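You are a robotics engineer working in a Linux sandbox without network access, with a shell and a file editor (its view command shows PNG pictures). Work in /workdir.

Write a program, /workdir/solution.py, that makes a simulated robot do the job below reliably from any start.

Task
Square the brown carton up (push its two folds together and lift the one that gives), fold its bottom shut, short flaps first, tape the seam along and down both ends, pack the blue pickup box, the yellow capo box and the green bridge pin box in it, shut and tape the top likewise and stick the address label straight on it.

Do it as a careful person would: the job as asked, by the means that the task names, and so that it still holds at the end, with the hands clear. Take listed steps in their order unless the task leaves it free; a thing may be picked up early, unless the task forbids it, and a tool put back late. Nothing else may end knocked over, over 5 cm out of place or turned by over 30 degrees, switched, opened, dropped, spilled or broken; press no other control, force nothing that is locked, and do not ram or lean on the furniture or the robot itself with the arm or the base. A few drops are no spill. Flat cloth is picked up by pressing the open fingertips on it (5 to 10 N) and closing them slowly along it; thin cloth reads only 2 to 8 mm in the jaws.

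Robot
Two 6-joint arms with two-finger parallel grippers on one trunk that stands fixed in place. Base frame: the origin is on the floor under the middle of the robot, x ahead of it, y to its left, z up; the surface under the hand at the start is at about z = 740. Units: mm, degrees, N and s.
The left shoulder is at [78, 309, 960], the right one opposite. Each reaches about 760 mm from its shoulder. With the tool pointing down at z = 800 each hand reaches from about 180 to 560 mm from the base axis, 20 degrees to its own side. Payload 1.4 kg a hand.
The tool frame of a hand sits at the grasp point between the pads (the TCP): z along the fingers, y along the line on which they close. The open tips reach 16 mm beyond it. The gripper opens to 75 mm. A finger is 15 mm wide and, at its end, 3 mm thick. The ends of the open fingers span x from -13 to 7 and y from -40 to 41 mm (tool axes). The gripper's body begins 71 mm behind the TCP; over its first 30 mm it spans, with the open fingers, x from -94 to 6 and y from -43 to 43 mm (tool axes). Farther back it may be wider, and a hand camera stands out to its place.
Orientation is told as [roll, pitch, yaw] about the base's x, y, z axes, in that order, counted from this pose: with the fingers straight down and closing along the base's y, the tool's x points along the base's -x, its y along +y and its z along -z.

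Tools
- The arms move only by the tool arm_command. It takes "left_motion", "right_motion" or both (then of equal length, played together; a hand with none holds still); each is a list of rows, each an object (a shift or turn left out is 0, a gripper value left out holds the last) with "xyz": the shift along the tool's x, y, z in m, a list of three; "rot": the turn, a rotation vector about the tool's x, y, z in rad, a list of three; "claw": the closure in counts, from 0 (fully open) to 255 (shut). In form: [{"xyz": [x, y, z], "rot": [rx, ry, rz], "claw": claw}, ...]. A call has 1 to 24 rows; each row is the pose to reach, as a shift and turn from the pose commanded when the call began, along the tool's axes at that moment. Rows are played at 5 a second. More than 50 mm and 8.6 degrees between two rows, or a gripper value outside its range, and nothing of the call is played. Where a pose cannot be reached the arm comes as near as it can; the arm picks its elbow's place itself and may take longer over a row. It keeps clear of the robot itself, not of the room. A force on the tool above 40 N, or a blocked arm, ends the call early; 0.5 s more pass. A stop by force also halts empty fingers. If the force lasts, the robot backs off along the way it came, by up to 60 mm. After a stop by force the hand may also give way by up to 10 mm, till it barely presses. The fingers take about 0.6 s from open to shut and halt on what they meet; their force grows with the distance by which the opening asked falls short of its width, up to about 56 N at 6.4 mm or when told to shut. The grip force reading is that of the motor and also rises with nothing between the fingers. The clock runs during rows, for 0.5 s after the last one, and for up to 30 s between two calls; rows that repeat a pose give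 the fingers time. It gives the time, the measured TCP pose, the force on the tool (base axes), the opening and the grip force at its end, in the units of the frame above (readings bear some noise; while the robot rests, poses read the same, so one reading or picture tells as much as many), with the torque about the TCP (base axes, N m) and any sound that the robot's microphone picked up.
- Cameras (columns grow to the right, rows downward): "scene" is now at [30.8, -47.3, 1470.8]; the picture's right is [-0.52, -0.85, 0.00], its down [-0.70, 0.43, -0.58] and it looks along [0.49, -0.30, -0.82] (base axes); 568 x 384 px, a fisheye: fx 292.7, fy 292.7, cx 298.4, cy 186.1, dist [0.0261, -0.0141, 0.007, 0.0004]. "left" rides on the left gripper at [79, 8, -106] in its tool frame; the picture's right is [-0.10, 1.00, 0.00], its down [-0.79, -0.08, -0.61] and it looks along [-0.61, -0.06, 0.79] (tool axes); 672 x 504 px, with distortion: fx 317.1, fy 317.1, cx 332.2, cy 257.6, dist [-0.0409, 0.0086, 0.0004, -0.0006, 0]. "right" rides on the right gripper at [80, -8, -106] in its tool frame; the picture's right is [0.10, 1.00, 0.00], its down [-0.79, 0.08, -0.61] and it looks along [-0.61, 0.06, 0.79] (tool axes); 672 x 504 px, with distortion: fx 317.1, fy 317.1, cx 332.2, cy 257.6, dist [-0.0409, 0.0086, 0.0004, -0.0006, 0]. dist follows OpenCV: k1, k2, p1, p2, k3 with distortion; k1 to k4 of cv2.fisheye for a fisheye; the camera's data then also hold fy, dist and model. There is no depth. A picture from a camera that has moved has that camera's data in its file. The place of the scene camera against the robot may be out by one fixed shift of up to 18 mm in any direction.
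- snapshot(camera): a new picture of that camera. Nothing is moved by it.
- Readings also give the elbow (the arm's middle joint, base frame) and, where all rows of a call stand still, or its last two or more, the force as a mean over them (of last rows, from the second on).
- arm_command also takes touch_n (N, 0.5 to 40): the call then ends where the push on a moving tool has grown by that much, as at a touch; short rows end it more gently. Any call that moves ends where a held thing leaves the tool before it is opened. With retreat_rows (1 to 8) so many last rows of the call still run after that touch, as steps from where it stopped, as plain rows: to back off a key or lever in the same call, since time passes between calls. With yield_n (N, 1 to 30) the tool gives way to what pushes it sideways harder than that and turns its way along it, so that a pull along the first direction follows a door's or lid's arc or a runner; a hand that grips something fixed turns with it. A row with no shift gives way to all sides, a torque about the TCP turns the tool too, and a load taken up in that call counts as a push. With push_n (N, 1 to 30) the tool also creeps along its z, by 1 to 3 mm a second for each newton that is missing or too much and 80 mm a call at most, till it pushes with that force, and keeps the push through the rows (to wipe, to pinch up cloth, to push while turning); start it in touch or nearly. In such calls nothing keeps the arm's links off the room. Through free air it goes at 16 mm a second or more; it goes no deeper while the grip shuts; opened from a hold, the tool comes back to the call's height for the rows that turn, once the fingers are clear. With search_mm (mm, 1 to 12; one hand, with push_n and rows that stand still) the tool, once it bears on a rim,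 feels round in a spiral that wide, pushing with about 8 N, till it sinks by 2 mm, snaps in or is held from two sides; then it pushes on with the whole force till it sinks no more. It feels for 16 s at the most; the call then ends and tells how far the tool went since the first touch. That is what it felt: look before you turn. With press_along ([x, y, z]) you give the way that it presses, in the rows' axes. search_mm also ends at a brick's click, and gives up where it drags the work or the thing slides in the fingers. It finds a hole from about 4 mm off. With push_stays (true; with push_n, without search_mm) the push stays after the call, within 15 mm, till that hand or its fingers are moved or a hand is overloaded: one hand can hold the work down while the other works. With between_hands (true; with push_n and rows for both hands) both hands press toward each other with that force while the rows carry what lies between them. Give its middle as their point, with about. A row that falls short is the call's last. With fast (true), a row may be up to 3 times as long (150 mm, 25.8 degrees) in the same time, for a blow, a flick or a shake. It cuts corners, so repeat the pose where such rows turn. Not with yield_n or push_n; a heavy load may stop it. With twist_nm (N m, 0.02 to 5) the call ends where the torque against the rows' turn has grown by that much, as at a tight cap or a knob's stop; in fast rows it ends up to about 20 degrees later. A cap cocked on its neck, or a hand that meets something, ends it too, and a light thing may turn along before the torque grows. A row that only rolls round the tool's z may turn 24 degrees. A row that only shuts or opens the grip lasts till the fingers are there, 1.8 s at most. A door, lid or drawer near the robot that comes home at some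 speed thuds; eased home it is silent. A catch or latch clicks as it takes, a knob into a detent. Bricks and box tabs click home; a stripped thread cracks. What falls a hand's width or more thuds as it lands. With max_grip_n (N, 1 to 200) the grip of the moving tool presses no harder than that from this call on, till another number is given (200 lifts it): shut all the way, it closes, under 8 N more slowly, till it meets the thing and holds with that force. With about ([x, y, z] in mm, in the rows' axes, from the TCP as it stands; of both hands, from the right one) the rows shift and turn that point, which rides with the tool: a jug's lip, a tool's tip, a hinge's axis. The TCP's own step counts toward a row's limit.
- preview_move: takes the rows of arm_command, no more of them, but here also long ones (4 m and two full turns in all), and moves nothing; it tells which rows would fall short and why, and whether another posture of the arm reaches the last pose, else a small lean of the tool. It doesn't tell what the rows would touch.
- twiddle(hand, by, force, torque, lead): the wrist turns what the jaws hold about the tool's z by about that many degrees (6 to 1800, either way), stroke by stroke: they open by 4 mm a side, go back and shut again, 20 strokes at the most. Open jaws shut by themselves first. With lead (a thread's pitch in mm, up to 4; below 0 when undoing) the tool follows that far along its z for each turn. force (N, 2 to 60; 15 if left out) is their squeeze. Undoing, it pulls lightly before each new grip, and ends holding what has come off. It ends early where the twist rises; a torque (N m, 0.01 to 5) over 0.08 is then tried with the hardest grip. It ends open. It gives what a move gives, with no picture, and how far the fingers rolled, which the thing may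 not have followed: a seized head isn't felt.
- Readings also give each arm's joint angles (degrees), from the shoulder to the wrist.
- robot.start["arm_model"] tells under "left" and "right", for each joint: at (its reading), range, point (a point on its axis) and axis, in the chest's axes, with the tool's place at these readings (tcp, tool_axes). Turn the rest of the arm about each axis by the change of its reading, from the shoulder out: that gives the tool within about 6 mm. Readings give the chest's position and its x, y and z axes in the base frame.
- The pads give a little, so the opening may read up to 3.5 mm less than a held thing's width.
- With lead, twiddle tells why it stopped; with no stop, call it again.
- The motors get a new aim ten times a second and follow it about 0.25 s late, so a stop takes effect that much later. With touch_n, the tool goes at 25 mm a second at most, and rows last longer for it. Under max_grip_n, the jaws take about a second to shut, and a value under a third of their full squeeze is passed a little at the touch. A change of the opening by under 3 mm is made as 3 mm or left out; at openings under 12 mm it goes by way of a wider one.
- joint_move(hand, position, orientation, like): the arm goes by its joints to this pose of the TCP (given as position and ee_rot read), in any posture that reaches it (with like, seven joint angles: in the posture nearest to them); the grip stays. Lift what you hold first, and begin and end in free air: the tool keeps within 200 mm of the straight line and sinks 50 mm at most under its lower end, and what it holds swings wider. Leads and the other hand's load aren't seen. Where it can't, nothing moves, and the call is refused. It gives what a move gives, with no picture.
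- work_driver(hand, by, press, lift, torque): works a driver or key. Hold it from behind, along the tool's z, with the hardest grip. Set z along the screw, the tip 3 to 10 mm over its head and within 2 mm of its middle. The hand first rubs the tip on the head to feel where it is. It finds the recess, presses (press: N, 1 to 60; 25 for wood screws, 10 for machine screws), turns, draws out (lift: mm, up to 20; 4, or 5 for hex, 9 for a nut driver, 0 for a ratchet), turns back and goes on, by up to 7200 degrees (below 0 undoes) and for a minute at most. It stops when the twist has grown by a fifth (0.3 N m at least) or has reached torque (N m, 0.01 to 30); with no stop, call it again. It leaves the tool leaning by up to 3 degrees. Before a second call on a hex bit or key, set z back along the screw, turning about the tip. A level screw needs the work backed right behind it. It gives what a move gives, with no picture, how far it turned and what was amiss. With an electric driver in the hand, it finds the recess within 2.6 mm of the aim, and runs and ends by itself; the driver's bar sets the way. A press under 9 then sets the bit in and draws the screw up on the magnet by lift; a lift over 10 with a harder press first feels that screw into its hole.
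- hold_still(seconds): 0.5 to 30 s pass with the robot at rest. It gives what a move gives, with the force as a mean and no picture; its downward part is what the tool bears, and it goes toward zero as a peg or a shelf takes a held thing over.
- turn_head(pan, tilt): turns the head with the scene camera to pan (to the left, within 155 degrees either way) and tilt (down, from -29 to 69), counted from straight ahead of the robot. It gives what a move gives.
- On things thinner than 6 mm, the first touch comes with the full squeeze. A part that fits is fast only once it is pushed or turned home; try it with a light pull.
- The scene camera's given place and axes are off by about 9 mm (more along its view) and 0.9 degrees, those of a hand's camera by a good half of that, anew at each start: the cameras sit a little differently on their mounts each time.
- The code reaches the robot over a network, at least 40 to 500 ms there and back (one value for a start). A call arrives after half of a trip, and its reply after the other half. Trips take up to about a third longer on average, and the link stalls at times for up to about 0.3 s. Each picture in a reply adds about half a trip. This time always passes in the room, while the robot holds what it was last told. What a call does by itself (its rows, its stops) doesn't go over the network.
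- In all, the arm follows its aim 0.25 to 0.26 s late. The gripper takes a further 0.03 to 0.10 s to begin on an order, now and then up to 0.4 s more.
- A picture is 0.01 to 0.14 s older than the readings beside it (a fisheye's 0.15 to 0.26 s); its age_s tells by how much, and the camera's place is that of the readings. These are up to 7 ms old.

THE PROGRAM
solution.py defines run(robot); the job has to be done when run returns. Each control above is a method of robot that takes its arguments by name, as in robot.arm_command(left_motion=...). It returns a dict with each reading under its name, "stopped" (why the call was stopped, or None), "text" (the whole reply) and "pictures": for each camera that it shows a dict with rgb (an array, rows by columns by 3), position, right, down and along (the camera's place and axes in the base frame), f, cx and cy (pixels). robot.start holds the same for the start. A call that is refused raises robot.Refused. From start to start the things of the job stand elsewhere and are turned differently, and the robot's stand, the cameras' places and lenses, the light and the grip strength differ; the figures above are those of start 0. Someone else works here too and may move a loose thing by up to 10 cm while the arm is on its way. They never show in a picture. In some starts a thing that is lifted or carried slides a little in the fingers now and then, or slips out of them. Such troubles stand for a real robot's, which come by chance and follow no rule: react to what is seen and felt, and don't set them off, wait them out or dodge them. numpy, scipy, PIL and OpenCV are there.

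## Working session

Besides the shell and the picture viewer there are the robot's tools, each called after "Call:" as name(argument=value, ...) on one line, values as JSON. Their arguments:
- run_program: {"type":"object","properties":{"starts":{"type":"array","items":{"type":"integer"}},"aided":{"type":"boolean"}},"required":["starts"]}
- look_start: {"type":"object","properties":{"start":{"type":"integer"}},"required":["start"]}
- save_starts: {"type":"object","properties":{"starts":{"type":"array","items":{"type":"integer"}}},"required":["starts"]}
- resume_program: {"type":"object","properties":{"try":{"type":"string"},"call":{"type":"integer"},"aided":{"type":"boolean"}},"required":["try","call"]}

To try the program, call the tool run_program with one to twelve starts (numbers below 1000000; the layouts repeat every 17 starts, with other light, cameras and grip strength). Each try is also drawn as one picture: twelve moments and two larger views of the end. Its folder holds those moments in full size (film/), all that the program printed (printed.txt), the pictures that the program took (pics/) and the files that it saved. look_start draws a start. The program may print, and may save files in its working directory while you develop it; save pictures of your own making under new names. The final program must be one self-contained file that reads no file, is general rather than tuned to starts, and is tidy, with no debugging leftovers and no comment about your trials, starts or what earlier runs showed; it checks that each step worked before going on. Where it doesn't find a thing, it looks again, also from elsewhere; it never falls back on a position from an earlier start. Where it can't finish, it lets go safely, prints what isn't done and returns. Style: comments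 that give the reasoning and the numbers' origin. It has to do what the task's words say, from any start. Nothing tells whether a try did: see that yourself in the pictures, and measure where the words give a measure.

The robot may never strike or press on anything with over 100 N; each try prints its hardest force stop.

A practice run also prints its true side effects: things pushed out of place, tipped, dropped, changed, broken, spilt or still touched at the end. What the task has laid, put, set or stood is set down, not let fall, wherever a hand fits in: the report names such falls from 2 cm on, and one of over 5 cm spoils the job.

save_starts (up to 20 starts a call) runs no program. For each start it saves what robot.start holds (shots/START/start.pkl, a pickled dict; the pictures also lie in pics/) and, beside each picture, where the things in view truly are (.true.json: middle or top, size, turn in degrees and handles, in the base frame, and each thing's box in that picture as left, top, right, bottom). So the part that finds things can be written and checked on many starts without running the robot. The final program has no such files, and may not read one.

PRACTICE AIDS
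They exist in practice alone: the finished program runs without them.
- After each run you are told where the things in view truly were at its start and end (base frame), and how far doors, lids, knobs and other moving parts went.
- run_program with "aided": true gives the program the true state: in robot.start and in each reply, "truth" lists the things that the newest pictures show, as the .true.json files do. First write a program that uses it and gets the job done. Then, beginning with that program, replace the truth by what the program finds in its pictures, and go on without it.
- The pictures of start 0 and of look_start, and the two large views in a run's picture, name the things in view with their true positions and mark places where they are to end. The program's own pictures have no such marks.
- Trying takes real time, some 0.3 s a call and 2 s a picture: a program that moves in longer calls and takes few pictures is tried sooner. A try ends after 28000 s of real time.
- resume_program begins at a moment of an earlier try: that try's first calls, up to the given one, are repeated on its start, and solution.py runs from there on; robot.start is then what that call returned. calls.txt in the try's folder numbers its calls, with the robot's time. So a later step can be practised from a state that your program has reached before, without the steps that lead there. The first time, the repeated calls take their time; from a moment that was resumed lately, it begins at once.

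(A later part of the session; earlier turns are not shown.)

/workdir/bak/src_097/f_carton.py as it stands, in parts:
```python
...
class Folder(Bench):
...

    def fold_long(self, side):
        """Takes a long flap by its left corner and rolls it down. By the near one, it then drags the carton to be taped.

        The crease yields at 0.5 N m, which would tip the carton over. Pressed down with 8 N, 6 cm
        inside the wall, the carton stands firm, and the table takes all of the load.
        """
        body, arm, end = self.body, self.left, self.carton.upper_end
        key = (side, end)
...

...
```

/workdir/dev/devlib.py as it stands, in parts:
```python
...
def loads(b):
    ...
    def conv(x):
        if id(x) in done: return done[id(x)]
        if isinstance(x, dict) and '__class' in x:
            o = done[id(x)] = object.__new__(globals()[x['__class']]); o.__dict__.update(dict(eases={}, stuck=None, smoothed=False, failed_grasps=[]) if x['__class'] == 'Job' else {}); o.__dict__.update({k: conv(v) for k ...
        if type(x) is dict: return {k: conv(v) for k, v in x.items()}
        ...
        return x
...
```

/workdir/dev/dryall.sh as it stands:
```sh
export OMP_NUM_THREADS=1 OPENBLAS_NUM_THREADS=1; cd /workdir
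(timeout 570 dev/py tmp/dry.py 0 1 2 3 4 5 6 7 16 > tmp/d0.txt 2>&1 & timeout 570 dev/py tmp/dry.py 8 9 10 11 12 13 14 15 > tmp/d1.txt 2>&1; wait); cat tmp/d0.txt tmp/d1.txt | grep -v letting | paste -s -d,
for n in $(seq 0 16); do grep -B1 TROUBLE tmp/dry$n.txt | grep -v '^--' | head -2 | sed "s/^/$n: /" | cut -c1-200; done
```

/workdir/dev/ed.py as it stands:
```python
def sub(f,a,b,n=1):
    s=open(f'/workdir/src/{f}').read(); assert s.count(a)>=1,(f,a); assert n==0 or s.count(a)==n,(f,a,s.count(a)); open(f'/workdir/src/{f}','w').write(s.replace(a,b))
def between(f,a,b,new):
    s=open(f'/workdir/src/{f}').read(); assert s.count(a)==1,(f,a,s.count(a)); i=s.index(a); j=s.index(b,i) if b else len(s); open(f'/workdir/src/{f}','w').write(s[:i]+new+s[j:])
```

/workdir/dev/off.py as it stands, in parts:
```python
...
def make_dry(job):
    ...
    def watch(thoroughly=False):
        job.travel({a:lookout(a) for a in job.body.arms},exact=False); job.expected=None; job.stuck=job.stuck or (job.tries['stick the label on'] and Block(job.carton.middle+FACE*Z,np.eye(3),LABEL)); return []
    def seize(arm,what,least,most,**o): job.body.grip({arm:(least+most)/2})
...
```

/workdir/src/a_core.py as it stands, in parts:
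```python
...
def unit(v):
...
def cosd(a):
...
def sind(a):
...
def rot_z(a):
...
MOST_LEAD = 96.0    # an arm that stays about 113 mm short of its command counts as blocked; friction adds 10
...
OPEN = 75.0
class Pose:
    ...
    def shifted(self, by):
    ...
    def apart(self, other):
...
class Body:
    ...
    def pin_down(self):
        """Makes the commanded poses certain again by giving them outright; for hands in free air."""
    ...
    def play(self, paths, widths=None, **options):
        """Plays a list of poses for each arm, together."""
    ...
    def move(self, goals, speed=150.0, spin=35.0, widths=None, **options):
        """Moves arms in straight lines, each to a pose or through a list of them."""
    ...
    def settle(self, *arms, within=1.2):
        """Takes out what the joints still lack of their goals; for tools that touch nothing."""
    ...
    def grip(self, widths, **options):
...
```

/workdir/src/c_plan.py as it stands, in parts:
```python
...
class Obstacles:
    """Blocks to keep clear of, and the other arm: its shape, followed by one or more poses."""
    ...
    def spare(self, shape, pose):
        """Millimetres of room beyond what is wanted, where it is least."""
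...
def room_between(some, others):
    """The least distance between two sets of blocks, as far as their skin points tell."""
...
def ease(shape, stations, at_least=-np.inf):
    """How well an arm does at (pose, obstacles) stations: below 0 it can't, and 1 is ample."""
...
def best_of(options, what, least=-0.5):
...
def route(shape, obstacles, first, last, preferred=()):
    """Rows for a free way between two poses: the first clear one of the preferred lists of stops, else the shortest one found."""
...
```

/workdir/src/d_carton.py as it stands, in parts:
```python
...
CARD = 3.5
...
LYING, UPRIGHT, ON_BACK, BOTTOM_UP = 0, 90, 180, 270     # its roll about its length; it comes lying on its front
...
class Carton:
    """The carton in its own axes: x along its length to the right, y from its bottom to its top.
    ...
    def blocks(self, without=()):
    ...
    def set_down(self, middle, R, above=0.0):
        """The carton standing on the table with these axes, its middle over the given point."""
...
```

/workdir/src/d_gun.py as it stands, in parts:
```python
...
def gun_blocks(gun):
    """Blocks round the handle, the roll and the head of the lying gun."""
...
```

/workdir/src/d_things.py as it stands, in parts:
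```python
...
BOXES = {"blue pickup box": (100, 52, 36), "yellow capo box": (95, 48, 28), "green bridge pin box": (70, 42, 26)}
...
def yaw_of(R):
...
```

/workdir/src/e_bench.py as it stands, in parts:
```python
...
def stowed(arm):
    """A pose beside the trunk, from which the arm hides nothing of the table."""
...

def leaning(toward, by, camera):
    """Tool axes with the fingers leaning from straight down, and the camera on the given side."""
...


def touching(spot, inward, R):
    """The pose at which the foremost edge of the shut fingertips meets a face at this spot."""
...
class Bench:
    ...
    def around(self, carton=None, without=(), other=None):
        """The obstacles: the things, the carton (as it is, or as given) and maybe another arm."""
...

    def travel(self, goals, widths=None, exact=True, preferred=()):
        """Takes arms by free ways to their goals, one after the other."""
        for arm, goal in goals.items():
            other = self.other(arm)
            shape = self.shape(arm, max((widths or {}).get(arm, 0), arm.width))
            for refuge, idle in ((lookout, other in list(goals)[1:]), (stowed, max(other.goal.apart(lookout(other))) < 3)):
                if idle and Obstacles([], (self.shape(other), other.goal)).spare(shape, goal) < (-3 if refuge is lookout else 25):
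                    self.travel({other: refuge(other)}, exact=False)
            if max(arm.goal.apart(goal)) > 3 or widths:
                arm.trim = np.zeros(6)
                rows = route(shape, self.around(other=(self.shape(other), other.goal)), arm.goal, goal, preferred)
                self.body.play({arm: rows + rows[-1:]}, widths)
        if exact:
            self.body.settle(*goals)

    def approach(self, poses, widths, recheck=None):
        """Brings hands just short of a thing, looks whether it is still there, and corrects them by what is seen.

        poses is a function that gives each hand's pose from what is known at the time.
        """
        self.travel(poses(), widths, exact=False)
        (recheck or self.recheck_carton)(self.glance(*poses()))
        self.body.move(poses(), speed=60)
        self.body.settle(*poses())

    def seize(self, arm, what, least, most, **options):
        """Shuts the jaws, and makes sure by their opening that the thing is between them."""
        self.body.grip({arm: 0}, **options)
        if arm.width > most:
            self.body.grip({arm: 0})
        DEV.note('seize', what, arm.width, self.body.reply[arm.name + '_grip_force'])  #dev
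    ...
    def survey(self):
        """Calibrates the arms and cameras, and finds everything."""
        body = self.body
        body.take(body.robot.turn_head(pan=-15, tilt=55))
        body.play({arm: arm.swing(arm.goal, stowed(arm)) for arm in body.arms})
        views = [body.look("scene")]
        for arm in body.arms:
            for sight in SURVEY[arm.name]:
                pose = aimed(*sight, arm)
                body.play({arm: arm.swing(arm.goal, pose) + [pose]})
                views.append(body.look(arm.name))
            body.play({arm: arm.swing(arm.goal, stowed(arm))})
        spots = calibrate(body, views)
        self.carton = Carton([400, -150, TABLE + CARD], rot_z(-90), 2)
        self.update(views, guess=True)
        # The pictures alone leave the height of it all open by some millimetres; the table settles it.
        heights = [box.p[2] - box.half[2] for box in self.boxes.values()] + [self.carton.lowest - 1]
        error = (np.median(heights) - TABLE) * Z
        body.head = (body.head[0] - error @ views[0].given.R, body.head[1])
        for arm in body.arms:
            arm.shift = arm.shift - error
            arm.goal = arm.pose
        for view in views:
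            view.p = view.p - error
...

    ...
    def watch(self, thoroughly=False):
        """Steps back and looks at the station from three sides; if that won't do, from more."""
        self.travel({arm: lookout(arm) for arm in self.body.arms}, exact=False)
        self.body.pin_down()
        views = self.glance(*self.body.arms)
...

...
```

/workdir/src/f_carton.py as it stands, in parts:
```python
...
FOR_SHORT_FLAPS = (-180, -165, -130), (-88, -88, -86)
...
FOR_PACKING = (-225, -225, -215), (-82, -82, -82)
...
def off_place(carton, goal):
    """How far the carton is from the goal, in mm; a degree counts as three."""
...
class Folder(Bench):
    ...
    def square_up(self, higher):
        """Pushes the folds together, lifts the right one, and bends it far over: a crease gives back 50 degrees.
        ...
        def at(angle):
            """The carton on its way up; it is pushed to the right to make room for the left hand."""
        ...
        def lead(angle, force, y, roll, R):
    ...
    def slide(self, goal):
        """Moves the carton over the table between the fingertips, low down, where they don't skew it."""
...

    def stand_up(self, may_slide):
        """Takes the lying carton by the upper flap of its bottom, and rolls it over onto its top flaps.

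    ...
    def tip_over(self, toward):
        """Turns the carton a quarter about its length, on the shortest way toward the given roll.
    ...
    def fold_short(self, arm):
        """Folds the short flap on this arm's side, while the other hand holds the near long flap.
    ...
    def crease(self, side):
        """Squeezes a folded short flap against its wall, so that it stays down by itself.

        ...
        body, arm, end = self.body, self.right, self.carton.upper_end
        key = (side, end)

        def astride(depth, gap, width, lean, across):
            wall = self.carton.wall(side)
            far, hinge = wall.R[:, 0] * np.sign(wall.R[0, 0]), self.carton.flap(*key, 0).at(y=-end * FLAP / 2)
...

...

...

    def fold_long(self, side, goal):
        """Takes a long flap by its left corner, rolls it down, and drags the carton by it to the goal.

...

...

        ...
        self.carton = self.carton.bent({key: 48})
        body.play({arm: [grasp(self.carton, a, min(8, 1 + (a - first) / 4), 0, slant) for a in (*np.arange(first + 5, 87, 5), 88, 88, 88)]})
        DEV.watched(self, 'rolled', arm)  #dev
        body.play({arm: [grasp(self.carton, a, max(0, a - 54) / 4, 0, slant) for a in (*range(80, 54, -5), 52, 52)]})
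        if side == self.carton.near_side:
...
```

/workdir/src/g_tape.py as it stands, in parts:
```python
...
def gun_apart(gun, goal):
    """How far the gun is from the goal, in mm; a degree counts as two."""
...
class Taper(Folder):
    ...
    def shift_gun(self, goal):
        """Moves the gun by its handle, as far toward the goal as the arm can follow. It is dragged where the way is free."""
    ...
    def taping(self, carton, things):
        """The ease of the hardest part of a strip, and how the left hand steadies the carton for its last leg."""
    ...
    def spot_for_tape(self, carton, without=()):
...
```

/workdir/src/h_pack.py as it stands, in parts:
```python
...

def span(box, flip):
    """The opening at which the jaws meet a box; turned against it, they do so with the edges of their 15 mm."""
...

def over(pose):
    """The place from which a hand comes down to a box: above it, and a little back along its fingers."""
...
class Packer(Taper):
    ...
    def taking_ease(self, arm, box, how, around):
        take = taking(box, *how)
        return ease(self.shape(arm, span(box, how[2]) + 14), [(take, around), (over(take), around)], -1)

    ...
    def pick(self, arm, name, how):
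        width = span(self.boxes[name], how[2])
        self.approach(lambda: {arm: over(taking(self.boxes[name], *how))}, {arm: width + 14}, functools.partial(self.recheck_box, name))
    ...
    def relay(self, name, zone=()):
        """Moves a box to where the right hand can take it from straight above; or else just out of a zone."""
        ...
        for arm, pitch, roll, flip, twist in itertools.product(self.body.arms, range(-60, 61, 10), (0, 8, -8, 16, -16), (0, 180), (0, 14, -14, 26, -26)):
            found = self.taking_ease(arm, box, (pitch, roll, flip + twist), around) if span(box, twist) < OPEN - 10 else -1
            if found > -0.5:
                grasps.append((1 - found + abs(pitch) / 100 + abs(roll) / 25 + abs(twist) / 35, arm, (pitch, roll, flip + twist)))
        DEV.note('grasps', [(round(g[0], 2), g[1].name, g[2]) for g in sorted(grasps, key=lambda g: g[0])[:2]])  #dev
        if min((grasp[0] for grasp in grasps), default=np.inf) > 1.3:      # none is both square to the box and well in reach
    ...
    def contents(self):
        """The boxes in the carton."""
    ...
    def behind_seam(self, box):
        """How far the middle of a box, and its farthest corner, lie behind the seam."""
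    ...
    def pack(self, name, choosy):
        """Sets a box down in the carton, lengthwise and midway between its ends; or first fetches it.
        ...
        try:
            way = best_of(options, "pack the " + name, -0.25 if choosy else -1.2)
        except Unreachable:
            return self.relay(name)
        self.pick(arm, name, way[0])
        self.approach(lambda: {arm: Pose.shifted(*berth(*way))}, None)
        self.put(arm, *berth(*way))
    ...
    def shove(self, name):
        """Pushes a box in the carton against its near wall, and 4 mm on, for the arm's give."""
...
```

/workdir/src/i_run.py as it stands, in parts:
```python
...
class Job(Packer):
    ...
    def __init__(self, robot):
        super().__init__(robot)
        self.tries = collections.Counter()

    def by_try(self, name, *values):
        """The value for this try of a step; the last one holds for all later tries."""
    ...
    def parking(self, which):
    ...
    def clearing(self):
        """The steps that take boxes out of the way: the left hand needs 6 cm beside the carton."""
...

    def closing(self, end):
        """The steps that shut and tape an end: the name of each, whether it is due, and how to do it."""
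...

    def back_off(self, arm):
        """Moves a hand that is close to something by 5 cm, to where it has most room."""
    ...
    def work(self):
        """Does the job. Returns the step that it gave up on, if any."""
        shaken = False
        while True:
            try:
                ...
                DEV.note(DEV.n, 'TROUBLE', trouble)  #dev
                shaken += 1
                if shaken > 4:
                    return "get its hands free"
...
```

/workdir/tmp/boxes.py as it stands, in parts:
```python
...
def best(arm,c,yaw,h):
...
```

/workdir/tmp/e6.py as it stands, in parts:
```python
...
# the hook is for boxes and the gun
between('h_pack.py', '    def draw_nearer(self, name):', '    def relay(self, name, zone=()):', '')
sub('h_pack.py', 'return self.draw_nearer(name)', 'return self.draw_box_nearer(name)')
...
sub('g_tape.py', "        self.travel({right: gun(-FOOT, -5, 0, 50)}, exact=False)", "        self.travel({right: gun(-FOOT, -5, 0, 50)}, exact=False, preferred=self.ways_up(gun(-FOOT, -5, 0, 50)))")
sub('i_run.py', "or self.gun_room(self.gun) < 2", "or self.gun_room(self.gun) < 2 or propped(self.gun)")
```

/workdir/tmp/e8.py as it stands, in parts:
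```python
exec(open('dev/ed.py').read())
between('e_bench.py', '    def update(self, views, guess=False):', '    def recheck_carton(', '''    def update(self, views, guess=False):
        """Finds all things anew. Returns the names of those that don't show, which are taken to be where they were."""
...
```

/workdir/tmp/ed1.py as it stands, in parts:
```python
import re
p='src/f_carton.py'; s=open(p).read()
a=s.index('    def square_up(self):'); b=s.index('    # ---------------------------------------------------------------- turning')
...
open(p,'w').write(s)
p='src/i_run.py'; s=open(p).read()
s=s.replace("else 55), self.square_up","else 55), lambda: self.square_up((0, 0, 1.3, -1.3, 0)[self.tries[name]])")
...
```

```bash
cd /workdir; cat > tmp/e.py <<'EOF'
exec(open('dev/ed.py').read())
between('h_pack.py','def span(box, flip):','def over(pose)','''def span(box, pitch, roll, flip, along=0):
    """The opening at which the jaws meet a box. Turned against it, they do so with their heels, which slope at 43 degrees."""
    heel = min(7.5 + 13 * np.tan(np.radians(np.clip(43 + pitch, 0, 80))), box.half[0])
    return 2 * (box.half[1] + heel * abs(sind(flip))) / abs(cosd(flip))


''')
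sub('h_pack.py','span(box, how[2])','span(box, *how)',2)
sub('h_pack.py','span(self.boxes[name], how[2])','span(self.boxes[name], *how)')
sub('h_pack.py','''            found = self.taking_ease(arm, box, (pitch, roll, flip + twist), around) if span(box, twist) < OPEN - 10 else -1
            if found > -0.5:
                grasps.append((1 - found + abs(pitch) / 100 + abs(roll) / 25 + abs(twist) / 35, arm, (pitch, roll, flip + twist)))
''','''            how = (pitch, roll, flip + twist)
            found = self.taking_ease(arm, box, how, around) if span(box, *how) < OPEN - 8 else -1
            if found > -0.5:
                grasps.append((1 - found + abs(pitch) / 100 + abs(roll) / 25 + abs(twist) / 35, arm, how))
''')
sub('h_pack.py','return ease(self.shape(arm, span(box, *how) + 14)','return ease(self.shape(arm, min(span(box, *how) + 14, OPEN))')
between('e_bench.py','''    def travel(self, goals''','''    def approach(''','''    def travel(self, goals, widths=None, exact=True, preferred=()):
        """Takes arms by free ways to their goals, one after the other."""
        for arm, goal in goals.items():
            other = self.other(arm)
            shape = self.shape(arm, max((widths or {}).get(arm, 0), arm.width))

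            def way():
                return route(shape, self.around(other=(self.shape(other), other.goal)), arm.goal, goal, preferred)

            for refuge, idle in ((lookout, other in list(goals)[1:]), (stowed, is_at(other, lookout))):
                if idle and Obstacles([], (self.shape(other), other.goal)).spare(shape, goal) < (-3 if refuge is lookout else 25):
                    self.travel({other: refuge(other)}, exact=False)
            if max(arm.goal.apart(goal)) > 3 or widths:
                arm.trim = np.zeros(6)
                try:
                    rows = way()
                except Trouble:
                    if not is_at(other, lookout):
                        raise
                    self.travel({other: stowed(other)}, exact=False)
                    rows = way()
                self.body.play({arm: rows + rows[-1:]}, widths)
        if exact:
            self.body.settle(*goals)

    def out_first(self):
        """The arms in the order in which they withdraw: a stowed one might else bar the other's way."""
        return sorted(self.body.arms, key=lambda arm: is_at(arm, stowed))

''')
sub('e_bench.py','''def leaning(toward''','''def is_at(arm, refuge):
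    return max(arm.goal.apart(refuge(arm))) < 15


def leaning(toward''')
sub('e_bench.py','''        self.travel({arm: lookout(arm) for arm in self.body.arms}, exact=False)
        self.body.pin_down()''','''        self.travel({arm: lookout(arm) for arm in self.out_first()}, exact=False)
        self.body.pin_down()''')
between('i_run.py','''        body = self.body
        for arm in body.arms:
            if arm.load is not None and arm.width < 12''','''        for arm in body.arms:
            if self.held and arm is self.right:''','''        body = self.body

        def slacken(arm):
            body.move({arm: arm.pose})
            if arm.load is not None:
                body.grip({arm: 0})
                if arm.width < 12:      # what it held has slipped out
                    arm.load, arm.weight, self.held = None, 0.0, None if arm is self.right else self.held

        def release(arm):
            if arm.load is None:
                body.grip({arm: max(arm.width + 12, 20)}, max_grip_n=200)

        def withdraw(arm):
            if arm.load is None:
                self.travel({arm: lookout(arm)}, exact=False)

        for step, arm in itertools.product((slacken, release, self.back_off, withdraw), self.out_first()):
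            with contextlib.suppress(Trouble, body.robot.Refused):      # the next move may still come off
                step(arm)
''')
sub('f_carton.py','''        body.play({arm: [grasp(self.carton, a, min(8, 1 + (a - first) / 4), 0, slant) for a in''','''        most = min(8, 4 * (MOST_LEAD - 10) / arm.lead(grasp(self.carton, 88, 4, 0, slant)))     # the flap stays a little higher than told
        body.play({arm: [grasp(self.carton, a, min(most, 1 + (a - first) / 4), 0, slant) for a in''')
sub('f_carton.py','max(0, a - 54) / 4, 0, slant)','np.clip((a - 54) / 4, 0, most), 0, slant)')
sub('f_carton.py','''    def stand_up(self, may_slide):''','''    def nudge(self, goal):
        """Pushes the carton toward the goal with one fingertip. Its weight rests about 85 mm from its middle, so a push beside that turns it."""
        def spot_on(carton, side, along, up):
            wall = carton.wall(side)
            level = unit(np.cross(Z, wall.R[:, 2]))
            return wall.at(z=-CARD / 2) + sum(t * (abs(u @ wall.R) @ wall.half - 18) * u for t, u in ((along, level), (up, Z))), wall.R[:, 2]

        def pushed(by, *where):
            """The carton at five stages of a push that is so long."""
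            way = [self.carton]
            for _ in range(4):
                spot, inward = spot_on(way[-1], *where)
                lever = np.cross(spot - way[-1].middle, inward)[2] / 85
                step = by / 4 / (1 + lever ** 2)
                way.append(way[-1].set_down(way[-1].middle + step * inward, rot_z(np.degrees(step * lever / 85)) @ way[-1].R))
            return way

        def press(carton, gap, where, heading, lean, spin):
            spot, inward = spot_on(carton, *where)
            toward = rot_z(heading) @ spot_on(self.carton, *where)[1]
            return touching(spot, inward, leaning(toward, lean, toward) @ rot_z(spin)).shifted(-gap * inward)

        options, things = [], self.things()
        shapes = {arm: self.shape(arm, 0) for arm in self.body.arms}
        for by, *where in itertools.product((35, 70), Carton.SIDES, (-1, -0.5, 0, 0.5, 1), (-1, 0)):
            way = pushed(by, *where) if abs(self.carton.wall(where[0]).R[2, 2]) < 0.5 else [self.carton]
            gain = sum(sign * (np.linalg.norm(carton.middle - goal.middle) + 2 * abs(yaw_of(carton.R) - yaw_of(goal.R)))
                       for sign, carton in ((1, way[0]), (-1, way[-1])))
            if gain > 10 and room_between(way[-1].blocks(), things) > min(5, room_between(way[0].blocks(), things)):
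                near = [(carton, gap, self.around(carton)) for carton, gap in ((way[0], 15), (way[-1], 0))]
                for how in itertools.product(range(-100, 101, 20), (25, 40, 55, 70), (0, 90, -90, 180)):
                    stations = [(press(carton, gap, where, *how), around) for carton, gap, around in near]
                    options += [(2 - gain / 50 + abs(how[0]) / 200 + abs(how[2]) / 600, shape, stations, (arm, by, where, how))
                                for arm, shape in shapes.items()]
        arm, by, where, how = best_of(options, "move the carton")
        self.approach(lambda: {arm: press(self.carton, 15, where, *how)}, {arm: 0})
        way = pushed(by, *where)
        self.expected = way[-1]
        self.body.move({arm: [press(carton, 0, where, *how) for carton in way] + [press(way[-1], 15, where, *how)]}, speed=30)

    def place(self, goal):
        try:
            self.slide(goal)
        except Unreachable:
            self.nudge(goal)

    def stand_up(self, may_slide):''')
between('i_run.py','''    def closing(self, end):''','''    def back_off''','''    def in_place(self, name, due, step, where, after, awkward=lambda goal: False):
        """A step. Once it has been tried so often, the carton is first moved to where that step goes best."""
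        placing = "place the carton to " + name
        if due and self.tries[placing] <= self.tries[name] - after:
            goal = where(self.carton)
            yield placing, off_place(self.carton, goal) > self.by_try(name, 35, 35, 15) or awkward(goal), lambda: self.place(goal)
        yield name, due, step

    def mid_table(self, carton):
        return self.spot(carton, *(FOR_PACKING if self.taped else FOR_SHORT_FLAPS))

    def closing(self, end):
        """The steps that shut and tape an end: the name of each, whether it is due, and how to do it."""
        carton, which = self.carton, "top" if end > 0 else "bottom"
        angles = {side: carton.flaps[side, end] for side in carton.SIDES}

        def hard_to_tape(goal):
            here, there = (self.taping(place, self.things(["gun"]))[0] for place in (carton, goal))
            return here < min(0.2, there - 0.2)

        yield from self.parking(which)
        if max(angles["front"], angles["back"]) < 30:
            for arm in (self.right, self.left):
                yield from self.in_place(f"fold the {arm.name} {which} flap", angles[arm.name] < 66, lambda: self.fold_short(arm), self.mid_table, 1)
            for side in ("left", "right"):      # below 80 degrees, a short flap jams the long ones
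                name = f"crease the {side} {which} flap"
                yield from self.in_place(name, angles[side] < self.by_try(name, 180, 82, 76), lambda: self.crease(side), self.spot_for_long_flaps, 1)
        for side in (carton.far_side, carton.near_side):
            name = f"fold the {side} {which} flap"
            yield from self.in_place(name, angles[side] < self.by_try(name, 41, 35, 30), lambda: self.fold_long(side), self.spot_for_long_flaps, -1)
        yield from self.in_place(f"tape the {which}", True, self.tape, self.spot_for_tape, -1, hard_to_tape)

    def steps(self):
        """All steps that are left, in their order."""
        carton = self.carton

        def turning(roll):
            name = f"turn the carton from {carton.roll} to {roll} degrees"
            return self.in_place(name, carton.roll != roll, lambda: self.tip_over(roll), self.mid_table, 1)

        if not self.taped:
            if carton.roll == LYING:
                yield from self.parking("bottom")
                yield from self.clearing()
                name = "square the carton up"
                yield name, carton.square < self.by_try(name, 74, 74, 55), lambda: self.square_up(self.by_try(name, 0, 0, 1.3, -1.3, 0, 2.5, -2.5))
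                yield from self.in_place("stand the carton up", True, lambda: self.stand_up(self.tries["stand the carton up"] < 3), self.mid_table, 2)
            yield from turning(BOTTOM_UP)
            yield from self.closing(-1)
        if 1 not in self.taped:
            yield from turning(UPRIGHT)
            for name in BOXES:
                step = "pack the " + name
                yield from self.in_place(step, name not in self.packed, lambda: self.pack(name, self.tries[step] < 4), self.mid_table, 1)
                if len(self.packed) == 1 and self.tries["make room"] < 3:
                    yield from self.in_place("make room", self.behind_seam(self.contents()[name])[1] > -19, lambda: self.shove(name), self.mid_table, 1)
            yield from self.closing(1)
        yield from self.in_place("stick the label on", not self.stuck, self.stick_label, self.spot_for_tape, 1)
        yield from self.in_place("smooth the label", not self.smoothed, self.smooth_label, self.spot_for_tape, 1)
        if gun_apart(self.gun, self.gun_home) > 25:
            name = "make room for the gun"
            crowded = room_between(carton.blocks(), gun_blocks(self.gun_home)) < 35
            yield name, self.tries[name] < 2 and crowded, lambda: self.place(self.spot(carton, *FOR_SHORT_FLAPS))
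            yield "put the gun back", True, lambda: self.shift_gun(self.gun_home)

''')
sub('f_carton.py','''    def fold_long(self, side, goal):
        """Takes a long flap by its left corner, rolls it down, and drags the carton by it to the goal.''','''    def fold_long(self, side):
        """Takes a long flap by its left corner and rolls it down. By the second one, it drags the carton to where it is taped.''')
sub('f_carton.py','''        key = (side, end)

        def grasp(carton, *how):
            return by_corner''','''        key, goal = (side, end), self.spot_for_tape(self.carton) if side == self.carton.near_side else self.carton

        def grasp(carton, *how):
            return by_corner''')
EOF
python3 tmp/e.py; export OMP_NUM_THREADS=1 OPENBLAS_NUM_THREADS=1; grep -n "watch" dev/off.py | cut -c1-120; sed -i 's/job.travel({a:lookout(a) for a in job.body.arms},exact=False)/job.travel({a:lookout(a) for a in job.out_first()},exact=False)/' dev/off.py; (dev/py tmp/g1.py 104_start41 374 5 2>&1 | cut -c1-200 > tmp/o0.txt & dev/py tmp/g1.py 104_start47 478 4 2>&1 | cut -c1-200 > tmp/o1.txt; wait); cat tmp/o0.txt tmp/o1.txt
```

```text
47:    def watch(thoroughly=False):
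54:    DEV.moved=moved; job.watch=watch; job.seize=seize; job.approach=approach; job.glance=lambda *a:[]; job.body.look=
55:    DEV.in_hand=DEV.watched=DEV.rolled=lambda *a:None; DEV.pack=lambda j:None
== turn the carton from 270 to 90 degrees 1 0 gun [484 -589 771] 19 {'b': '[393 131 760]', 'y': '[534 128 754]', 'g': '[629 41 752]'}
choose turn the carton 0.78 [50, 15, 0] 
choose turn the carton -9.68 [32, -50, -30] station 4/6 room -19 q[-4 73 1 95 61 -90] gap -1 to 17 [638 -230 865] by [-48 20 -27 0]
no way to turn the carton; letting go and looking again
0 TROUBLE no way to turn the carton
== place the carton to turn the carton from 270 to 90 degrees 1 0 gun [484 -589 771] 19 {'b': '[393 131 760]', 'y': '[534 128 754]', 'g': '[629 41 752]'}
choose slide the carton 1.0 [32, 0, 1, 0] 
choose slide the carton -7.66 [50, -45, 0, -45] station 7/9 room -15 q[-9 77 5 80 42 -40] gap 7 to 17 [638 -230 865] by [7 26 -45 0]
choose move the carton 1.0 [70] 
== turn the carton from 270 to 90 degrees 2 3 gun [484 -589 771] 19 {'b': '[393 131 760]', 'y': '[534 128 754]', 'g': '[629 41 752]'}
choose turn the carton 0.73 [50, -15, 0] 
choose turn the carton -7.15 [32, -50, -30] station 1/6 room -14 q[-13 66 18 102 59 -88] gap -2 to 16 [443 -275 933] by [-48 20 -27 0]
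no way to turn the carton; letting go and looking again
0 TROUBLE no way to turn the carton
== place the carton to turn the carton from 270 to 90 degrees 2 3 gun [484 -589 771] 19 {'b': '[393 131 760]', 'y': '[534 128 754]', 'g': '[629 41 752]'}
choose slide the carton 1.0 [32, 0, 1, 0] 
choose slide the carton -5.01 [32, -45, 0, -45] station 7/9 room -10 q[-10 73 10 86 60 -42] gap -2 to 17 [598 -293 865] by [7 33 -62 0]
choose move the carton 1.0 [70] 
== turn the carton from 270 to 90 degrees 3 6 gun [484 -589 771] 19 {'b': '[393 131 760]', 'y': '[534 128 754]', 'g': '[629 41 752]'}
choose turn the carton 0.82 [50, 15, 0] 
choose turn the carton 1.0 [40, -50, 0] 
== turn the carton from 180 to 90 degrees 1 7 gun [484 -589 771] 19 {'b': '[393 131 760]', 'y': '[534 128 754]', 'g': '[629 41 752]'}
== place the carton to pack the blue pickup box 1 0 gun [404 -566 771] 13 {'y': '[571 -6 754]', 'g': '[428 70 753]', 'b': '[367 -55 759]'}
choose slide the carton 1.0 [40, 0, 1, 0] 
choose slide the carton 0.98 [32, 0, 1, 0] 
== pack the blue pickup box 3 1 gun [404 -566 771] 13 {'y': '[571 -6 754]', 'g': '[428 70 753]', 'b': '[367 -55 759]'}
choose pack the blue pickup box NONE
grasps [(0.62, 'left', (-30, -8, 0)), (0.62, 'right', (-30, -8, 0))]
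choose move the blue pickup box 1.0 [] 
dry left (-30, -8, 0) [325.  -10.  777.6]
above [ 0. -0.  0.]
down [ 0. -0.  0.]
== place the carton to pack the blue pickup box 2 2 gun [404 -566 771] 13 {'y': '[571 -6 754]', 'g': '[428 70 753]', 'b': '[333 -9 759]'}
choose slide the carton 1.0 [40, 0, 1, 0] 
choose slide the carton 1.0 [32, -15, 1, 0] 
== pack the blue pickup box 4 3 gun [404 -566 771] 13 {'y': '[571 -6 754]', 'g': '[428 70 753]', 'b': '[333 -9 759]'}
choose pack the blue pickup box 0.02 [3, -1, 4] station 0/4 room 32 q[5 32 110 32 90 86] gap -3 to 10 [433 -334 877] by [-82 33 -82 14]
above [0. 0. 0.]
down [-0.  0.  0.]
== make room 1 4 gun [404 -566 771] 13 {'y': '[571 -6 754]', 'g': '[428 70 753]'}
```

```bash
cd /workdir; cat > tmp/e.py <<'EOF'
exec(open('dev/ed.py').read())
between('i_run.py','''    def in_place(self''','''    def mid_table''','''    def in_place(self, name, due, step, where, fussy=False, awkward=lambda goal: False):
        """A step. If it is fussy, or was out of reach, the carton is first moved to where that step goes best."""
        placing, misses = "place the carton to " + name, self.out_of_reach[name]
        if due and self.tries[placing] < 2 * fussy + misses:
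            goal = where(self.carton)
            yield placing, off_place(self.carton, goal) > (15 if misses else 35) or awkward(goal), lambda: self.place(goal)
        yield name, due, step

''')
s=open('src/i_run.py').read()
import re
s=s.replace('self.mid_table, 1)','self.mid_table)').replace('self.mid_table, 2)','self.mid_table)').replace('self.spot_for_long_flaps, 1)','self.spot_for_long_flaps)').replace('self.spot_for_long_flaps, -1)','self.spot_for_long_flaps, True)').replace('self.spot_for_tape, -1,','self.spot_for_tape, True,').replace('self.spot_for_tape, 1)','self.spot_for_tape)')
open('src/i_run.py','w').write(s)
sub('i_run.py','''        self.tries = collections.Counter()
''','''        self.tries, self.out_of_reach = collections.Counter(), collections.Counter()       # by the steps' names
''')
sub('i_run.py','''        shaken = False
        while True:''','''        name, shaken = None, 0
        while True:''')
sub('i_run.py','''                shaken = False
                step()''','''                shaken = 0
                step()''')
sub('i_run.py','''                shaken += 1
''','''                self.out_of_reach[name] += isinstance(trouble, Unreachable)
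                shaken += 1
''')
sub('h_pack.py','''        try:
            way = best_of(options, "pack the " + name, -0.25 if choosy else -1.2)
        except Unreachable:
            return self.relay(name)
''','''        if not options:
            return self.relay(name)
        way = best_of(options, "pack the " + name, -0.25 if choosy else -1.2)
''')
EOF
python3 tmp/e.py; sed -i 's/failed_grasps=\[\])/failed_grasps=[], out_of_reach=collections.Counter())/' dev/devlib.py; bash dev/dryall.sh
```

```text
0 None 38 3954,1 None 38 3967,2 None 40 3998,3 None 37 4080,4 None 118 4034,5 None 68 4006,6 None 37 3714,7 None 47 4058,16 None 48 3900,8 None 41 4066,9 None 63 3960,10 None 43 3845,11 None 56 3999,12 None 53 3937,13 None 78 3970,14 None 43 3914,15 None 51 3853
10: choose move the blue pickup box NONE
10: 0 TROUBLE no way to move the blue pickup box
```

```bash
cd /workdir && ls && wc -l src/*.py && cat dev/b.py
```

```text
bak
dev
pics
runs
shots
solution.py
src
src_old
start0
tmp
   374 src/a_core.py
   290 src/b_view.py
   180 src/c_plan.py
   165 src/c_sight.py
    99 src/d_carton.py
    57 src/d_gun.py
   231 src/d_things.py
   273 src/e_bench.py
   464 src/f_carton.py
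   371 src/g_tape.py
   289 src/h_pack.py
   177 src/i_run.py
  2970 total
# b.py [run call] [< experiment] : build solution.py from src/*.py + dev hooks + the experiment on stdin (default: the whole job)
import sys,pickle,glob,base64
lib=''.join(open(f).read() for f in sorted(glob.glob('/workdir/src/*.py')))+open('/workdir/dev/devlib.py').read()
if len(sys.argv)>2:
    h=pickle.load(open(glob.glob(f'/workdir/runs/{sys.argv[1]}/states.pkl')[0],'rb')); n=int(sys.argv[2])
    lib=lib.replace('RESUME = None',f'RESUME = ({n}, {base64.b64encode(h[n][1])!r})')
exp='' if sys.stdin.isatty() else sys.stdin.read()
open('/workdir/solution.py','w').write(lib+(exp or 'def run(robot): dev_run(robot)\n'))
```

```bash
cd /workdir && cat src/i_run.py
```

```text
# --------------------------------------------------------------------- the job

MOST_TRIES = 7      # of one step


class Job(Packer):
    """Chooses each step by what it sees, so that one that failed comes up again."""

    def __init__(self, robot):
        super().__init__(robot)
        self.tries, self.out_of_reach = collections.Counter(), collections.Counter()       # by the steps' names

    def by_try(self, name, *values):
        """The value for this try of a step; the last one holds for all later tries."""
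        return values[min(self.tries[name], len(values) - 1)]

    def parking(self, which):
        name, goal = f"move the gun for the {which}", self.gun_spot()
        due = gun_apart(self.gun, goal) > self.by_try(name, 20, 35, 50, 70, 100, np.inf) or self.gun_room(self.gun) < 2 or propped(self.gun)
        yield name, due, lambda: self.shift_gun(goal)

    def clearing(self):
        """The steps that take boxes out of the way: the left hand needs 6 cm beside the carton."""
        there = self.spot(self.carton.folded(90).placed(0, 0, 0, BOTTOM_UP), *FOR_SHORT_FLAPS, without=BOXES)
        zone = [Block(there.middle * [1, 1, 0] + TABLE * Z, rot_z(yaw_of(there.R)), [LONG + 120, WIDE + 30, 200])]
        for name, box in self.boxes.items():
            yield f"move the {name}", self.tries[f"move the {name}"] < 2 and room_between([box], zone) < 0, lambda: self.relay(name, zone)

    def in_place(self, name, due, step, where, fussy=False, awkward=lambda goal: False):
        """A step. If it is fussy, or was out of reach, the carton is first moved to where that step goes best."""
        placing, misses = "place the carton to " + name, self.out_of_reach[name]
        if due and self.tries[placing] < 2 * fussy + misses:
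            goal = where(self.carton)
            yield placing, off_place(self.carton, goal) > (15 if misses else 35) or awkward(goal), lambda: self.place(goal)
        yield name, due, step

    def mid_table(self, carton):
        return self.spot(carton, *(FOR_PACKING if self.taped else FOR_SHORT_FLAPS))

    def closing(self, end):
        """The steps that shut and tape an end: the name of each, whether it is due, and how to do it."""
        carton, which = self.carton, "top" if end > 0 else "bottom"
        angles = {side: carton.flaps[side, end] for side in carton.SIDES}

        def hard_to_tape(goal):
            here, there = (self.taping(place, self.things(["gun"]))[0] for place in (carton, goal))
            return here < min(0.2, there - 0.2)

        yield from self.parking(which)
        if max(angles["front"], angles["back"]) < 30:
            for arm in (self.right, self.left):
                yield from self.in_place(f"fold the {arm.name} {which} flap", angles[arm.name] < 66, lambda: self.fold_short(arm), self.mid_table)
            for side in ("left", "right"):      # below 80 degrees, a short flap jams the long ones
                name = f"crease the {side} {which} flap"
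                yield from self.in_place(name, angles[side] < self.by_try(name, 180, 82, 76), lambda: self.crease(side), self.spot_for_long_flaps)
        for side in (carton.far_side, carton.near_side):
            name = f"fold the {side} {which} flap"
            yield from self.in_place(name, angles[side] < self.by_try(name, 41, 35, 30), lambda: self.fold_long(side), self.spot_for_long_flaps, True)
        yield from self.in_place(f"tape the {which}", True, self.tape, self.spot_for_tape, True, hard_to_tape)

    def steps(self):
        """All steps that are left, in their order."""
        carton = self.carton

        def turning(roll):
            name = f"turn the carton from {carton.roll} to {roll} degrees"
            return self.in_place(name, carton.roll != roll, lambda: self.tip_over(roll), self.mid_table)

        if not self.taped:
            if carton.roll == LYING:
                yield from self.parking("bottom")
                yield from self.clearing()
                name = "square the carton up"
                yield name, carton.square < self.by_try(name, 74, 74, 55), lambda: self.square_up(self.by_try(name, 0, 0, 1.3, -1.3, 0, 2.5, -2.5))
                yield from self.in_place("stand the carton up", True, lambda: self.stand_up(self.tries["stand the carton up"] < 3), self.mid_table)
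            yield from turning(BOTTOM_UP)
            yield from self.closing(-1)
        if 1 not in self.taped:
            yield from turning(UPRIGHT)
            for name in BOXES:
                step = "pack the " + name
                yield from self.in_place(step, name not in self.packed, lambda: self.pack(name, self.tries[step] < 4), self.mid_table)
                if len(self.packed) == 1 and self.tries["make room"] < 3:
                    yield from self.in_place("make room", self.behind_seam(self.contents()[name])[1] > -19, lambda: self.shove(name), self.mid_table)
            yield from self.closing(1)
        yield from self.in_place("stick the label on", not self.stuck, self.stick_label, self.spot_for_tape)
        yield from self.in_place("smooth the label", not self.smoothed, self.smooth_label, self.spot_for_tape)
        if gun_apart(self.gun, self.gun_home) > 25:
            name = "make room for the gun"
            crowded = room_between(carton.blocks(), gun_blocks(self.gun_home)) < 35
            yield name, self.tries[name] < 2 and crowded, lambda: self.place(self.spot(carton, *FOR_SHORT_FLAPS))
            yield "put the gun back", True, lambda: self.shift_gun(self.gun_home)

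    def back_off(self, arm):
        """Moves a hand that is close to something by 5 cm, to where it has most room."""
        other = self.other(arm)
        shape, around = self.shape(arm), self.around(other=(self.shape(other), other.goal))
        ways = [arm.goal.shifted(50 * unit(up * Z - back * arm.goal.R[:, 2] + out * X))
                for up, back, out in ((0.3, 1, 0), (1, 1, 0), (1, 0, 0), (1, 0, 0.6))]
        ways = [way for way in ways if arm.room(way) > 0]
        if ways and around.spare(shape, arm.goal) < 15:
            self.body.move({arm: max(ways, key=lambda way: around.spare(shape, way))}, speed=50)

    def let_go(self):
        """After a step was broken off: slackens the arms, backs them off, and sets down what they carry."""
        body = self.body

        def slacken(arm):
            body.move({arm: arm.pose})
            if arm.load is not None:
                body.grip({arm: 0})
                if arm.width < 12:      # what it held has slipped out
                    arm.load, arm.weight, self.held = None, 0.0, None if arm is self.right else self.held

        def release(arm):
            if arm.load is None:
                body.grip({arm: max(arm.width + 12, 20)}, max_grip_n=200)

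        def withdraw(arm):
            if arm.load is None:
                self.travel({arm: lookout(arm)}, exact=False)

        for step, arm in itertools.product((slacken, release, self.back_off, withdraw), self.out_first()):
            with contextlib.suppress(Trouble, body.robot.Refused):      # the next move may still come off
                step(arm)
        for arm in body.arms:
            if self.held and arm is self.right:
                self.put_gun_down()
            elif arm.load is not None:
                take = self.carried[2]
                self.travel({arm: over(take)})
                self.put(arm, take, over(take).p - take.p)

    def work(self):
        """Does the job. Returns the step that it gave up on, if any."""
        name, shaken = None, 0
        while True:
            try:
                if shaken:
                    self.let_go()
                self.watch(thoroughly=shaken)
                name, step = next(((name, step) for name, due, step in self.steps() if due), (None, None))
                if not name or self.tries[name] >= MOST_TRIES:
                    return name
                self.tries[name] += 1
                DEV.step(self, name)  #dev
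                shaken = 0
                step()
                if self.expected:
                    self.carton, self.expected = self.expected, self.carton
            except (Trouble, self.body.robot.Refused) as trouble:
                print(f"{trouble}; letting go and looking again")
                DEV.note(DEV.n, 'TROUBLE', trouble)  #dev
                self.out_of_reach[name] += isinstance(trouble, Unreachable)
                shaken += 1
                if shaken > 4:
                    return "get its hands free"

    def undone(self):
        return [stage for stage, done in (("square the carton up, fold its bottom shut and tape it", -1 in self.taped),
                                          *(("pack the " + name, name in self.packed) for name in BOXES),
                                          ("shut and tape the top", 1 in self.taped), ("stick the label on", self.smoothed)) if not done]


def run(robot):
    job = Job(robot)
    try:
        job.survey()
        failed = job.work()
    except (Trouble, robot.Refused) as trouble:
        failed = f"look the station over ({trouble})"
    if failed:
        print(f"The robot could not {failed}. Not done: {'; '.join(job.undone() or [failed])}.")
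    else:
        print("The carton is packed, taped and labelled.")
```

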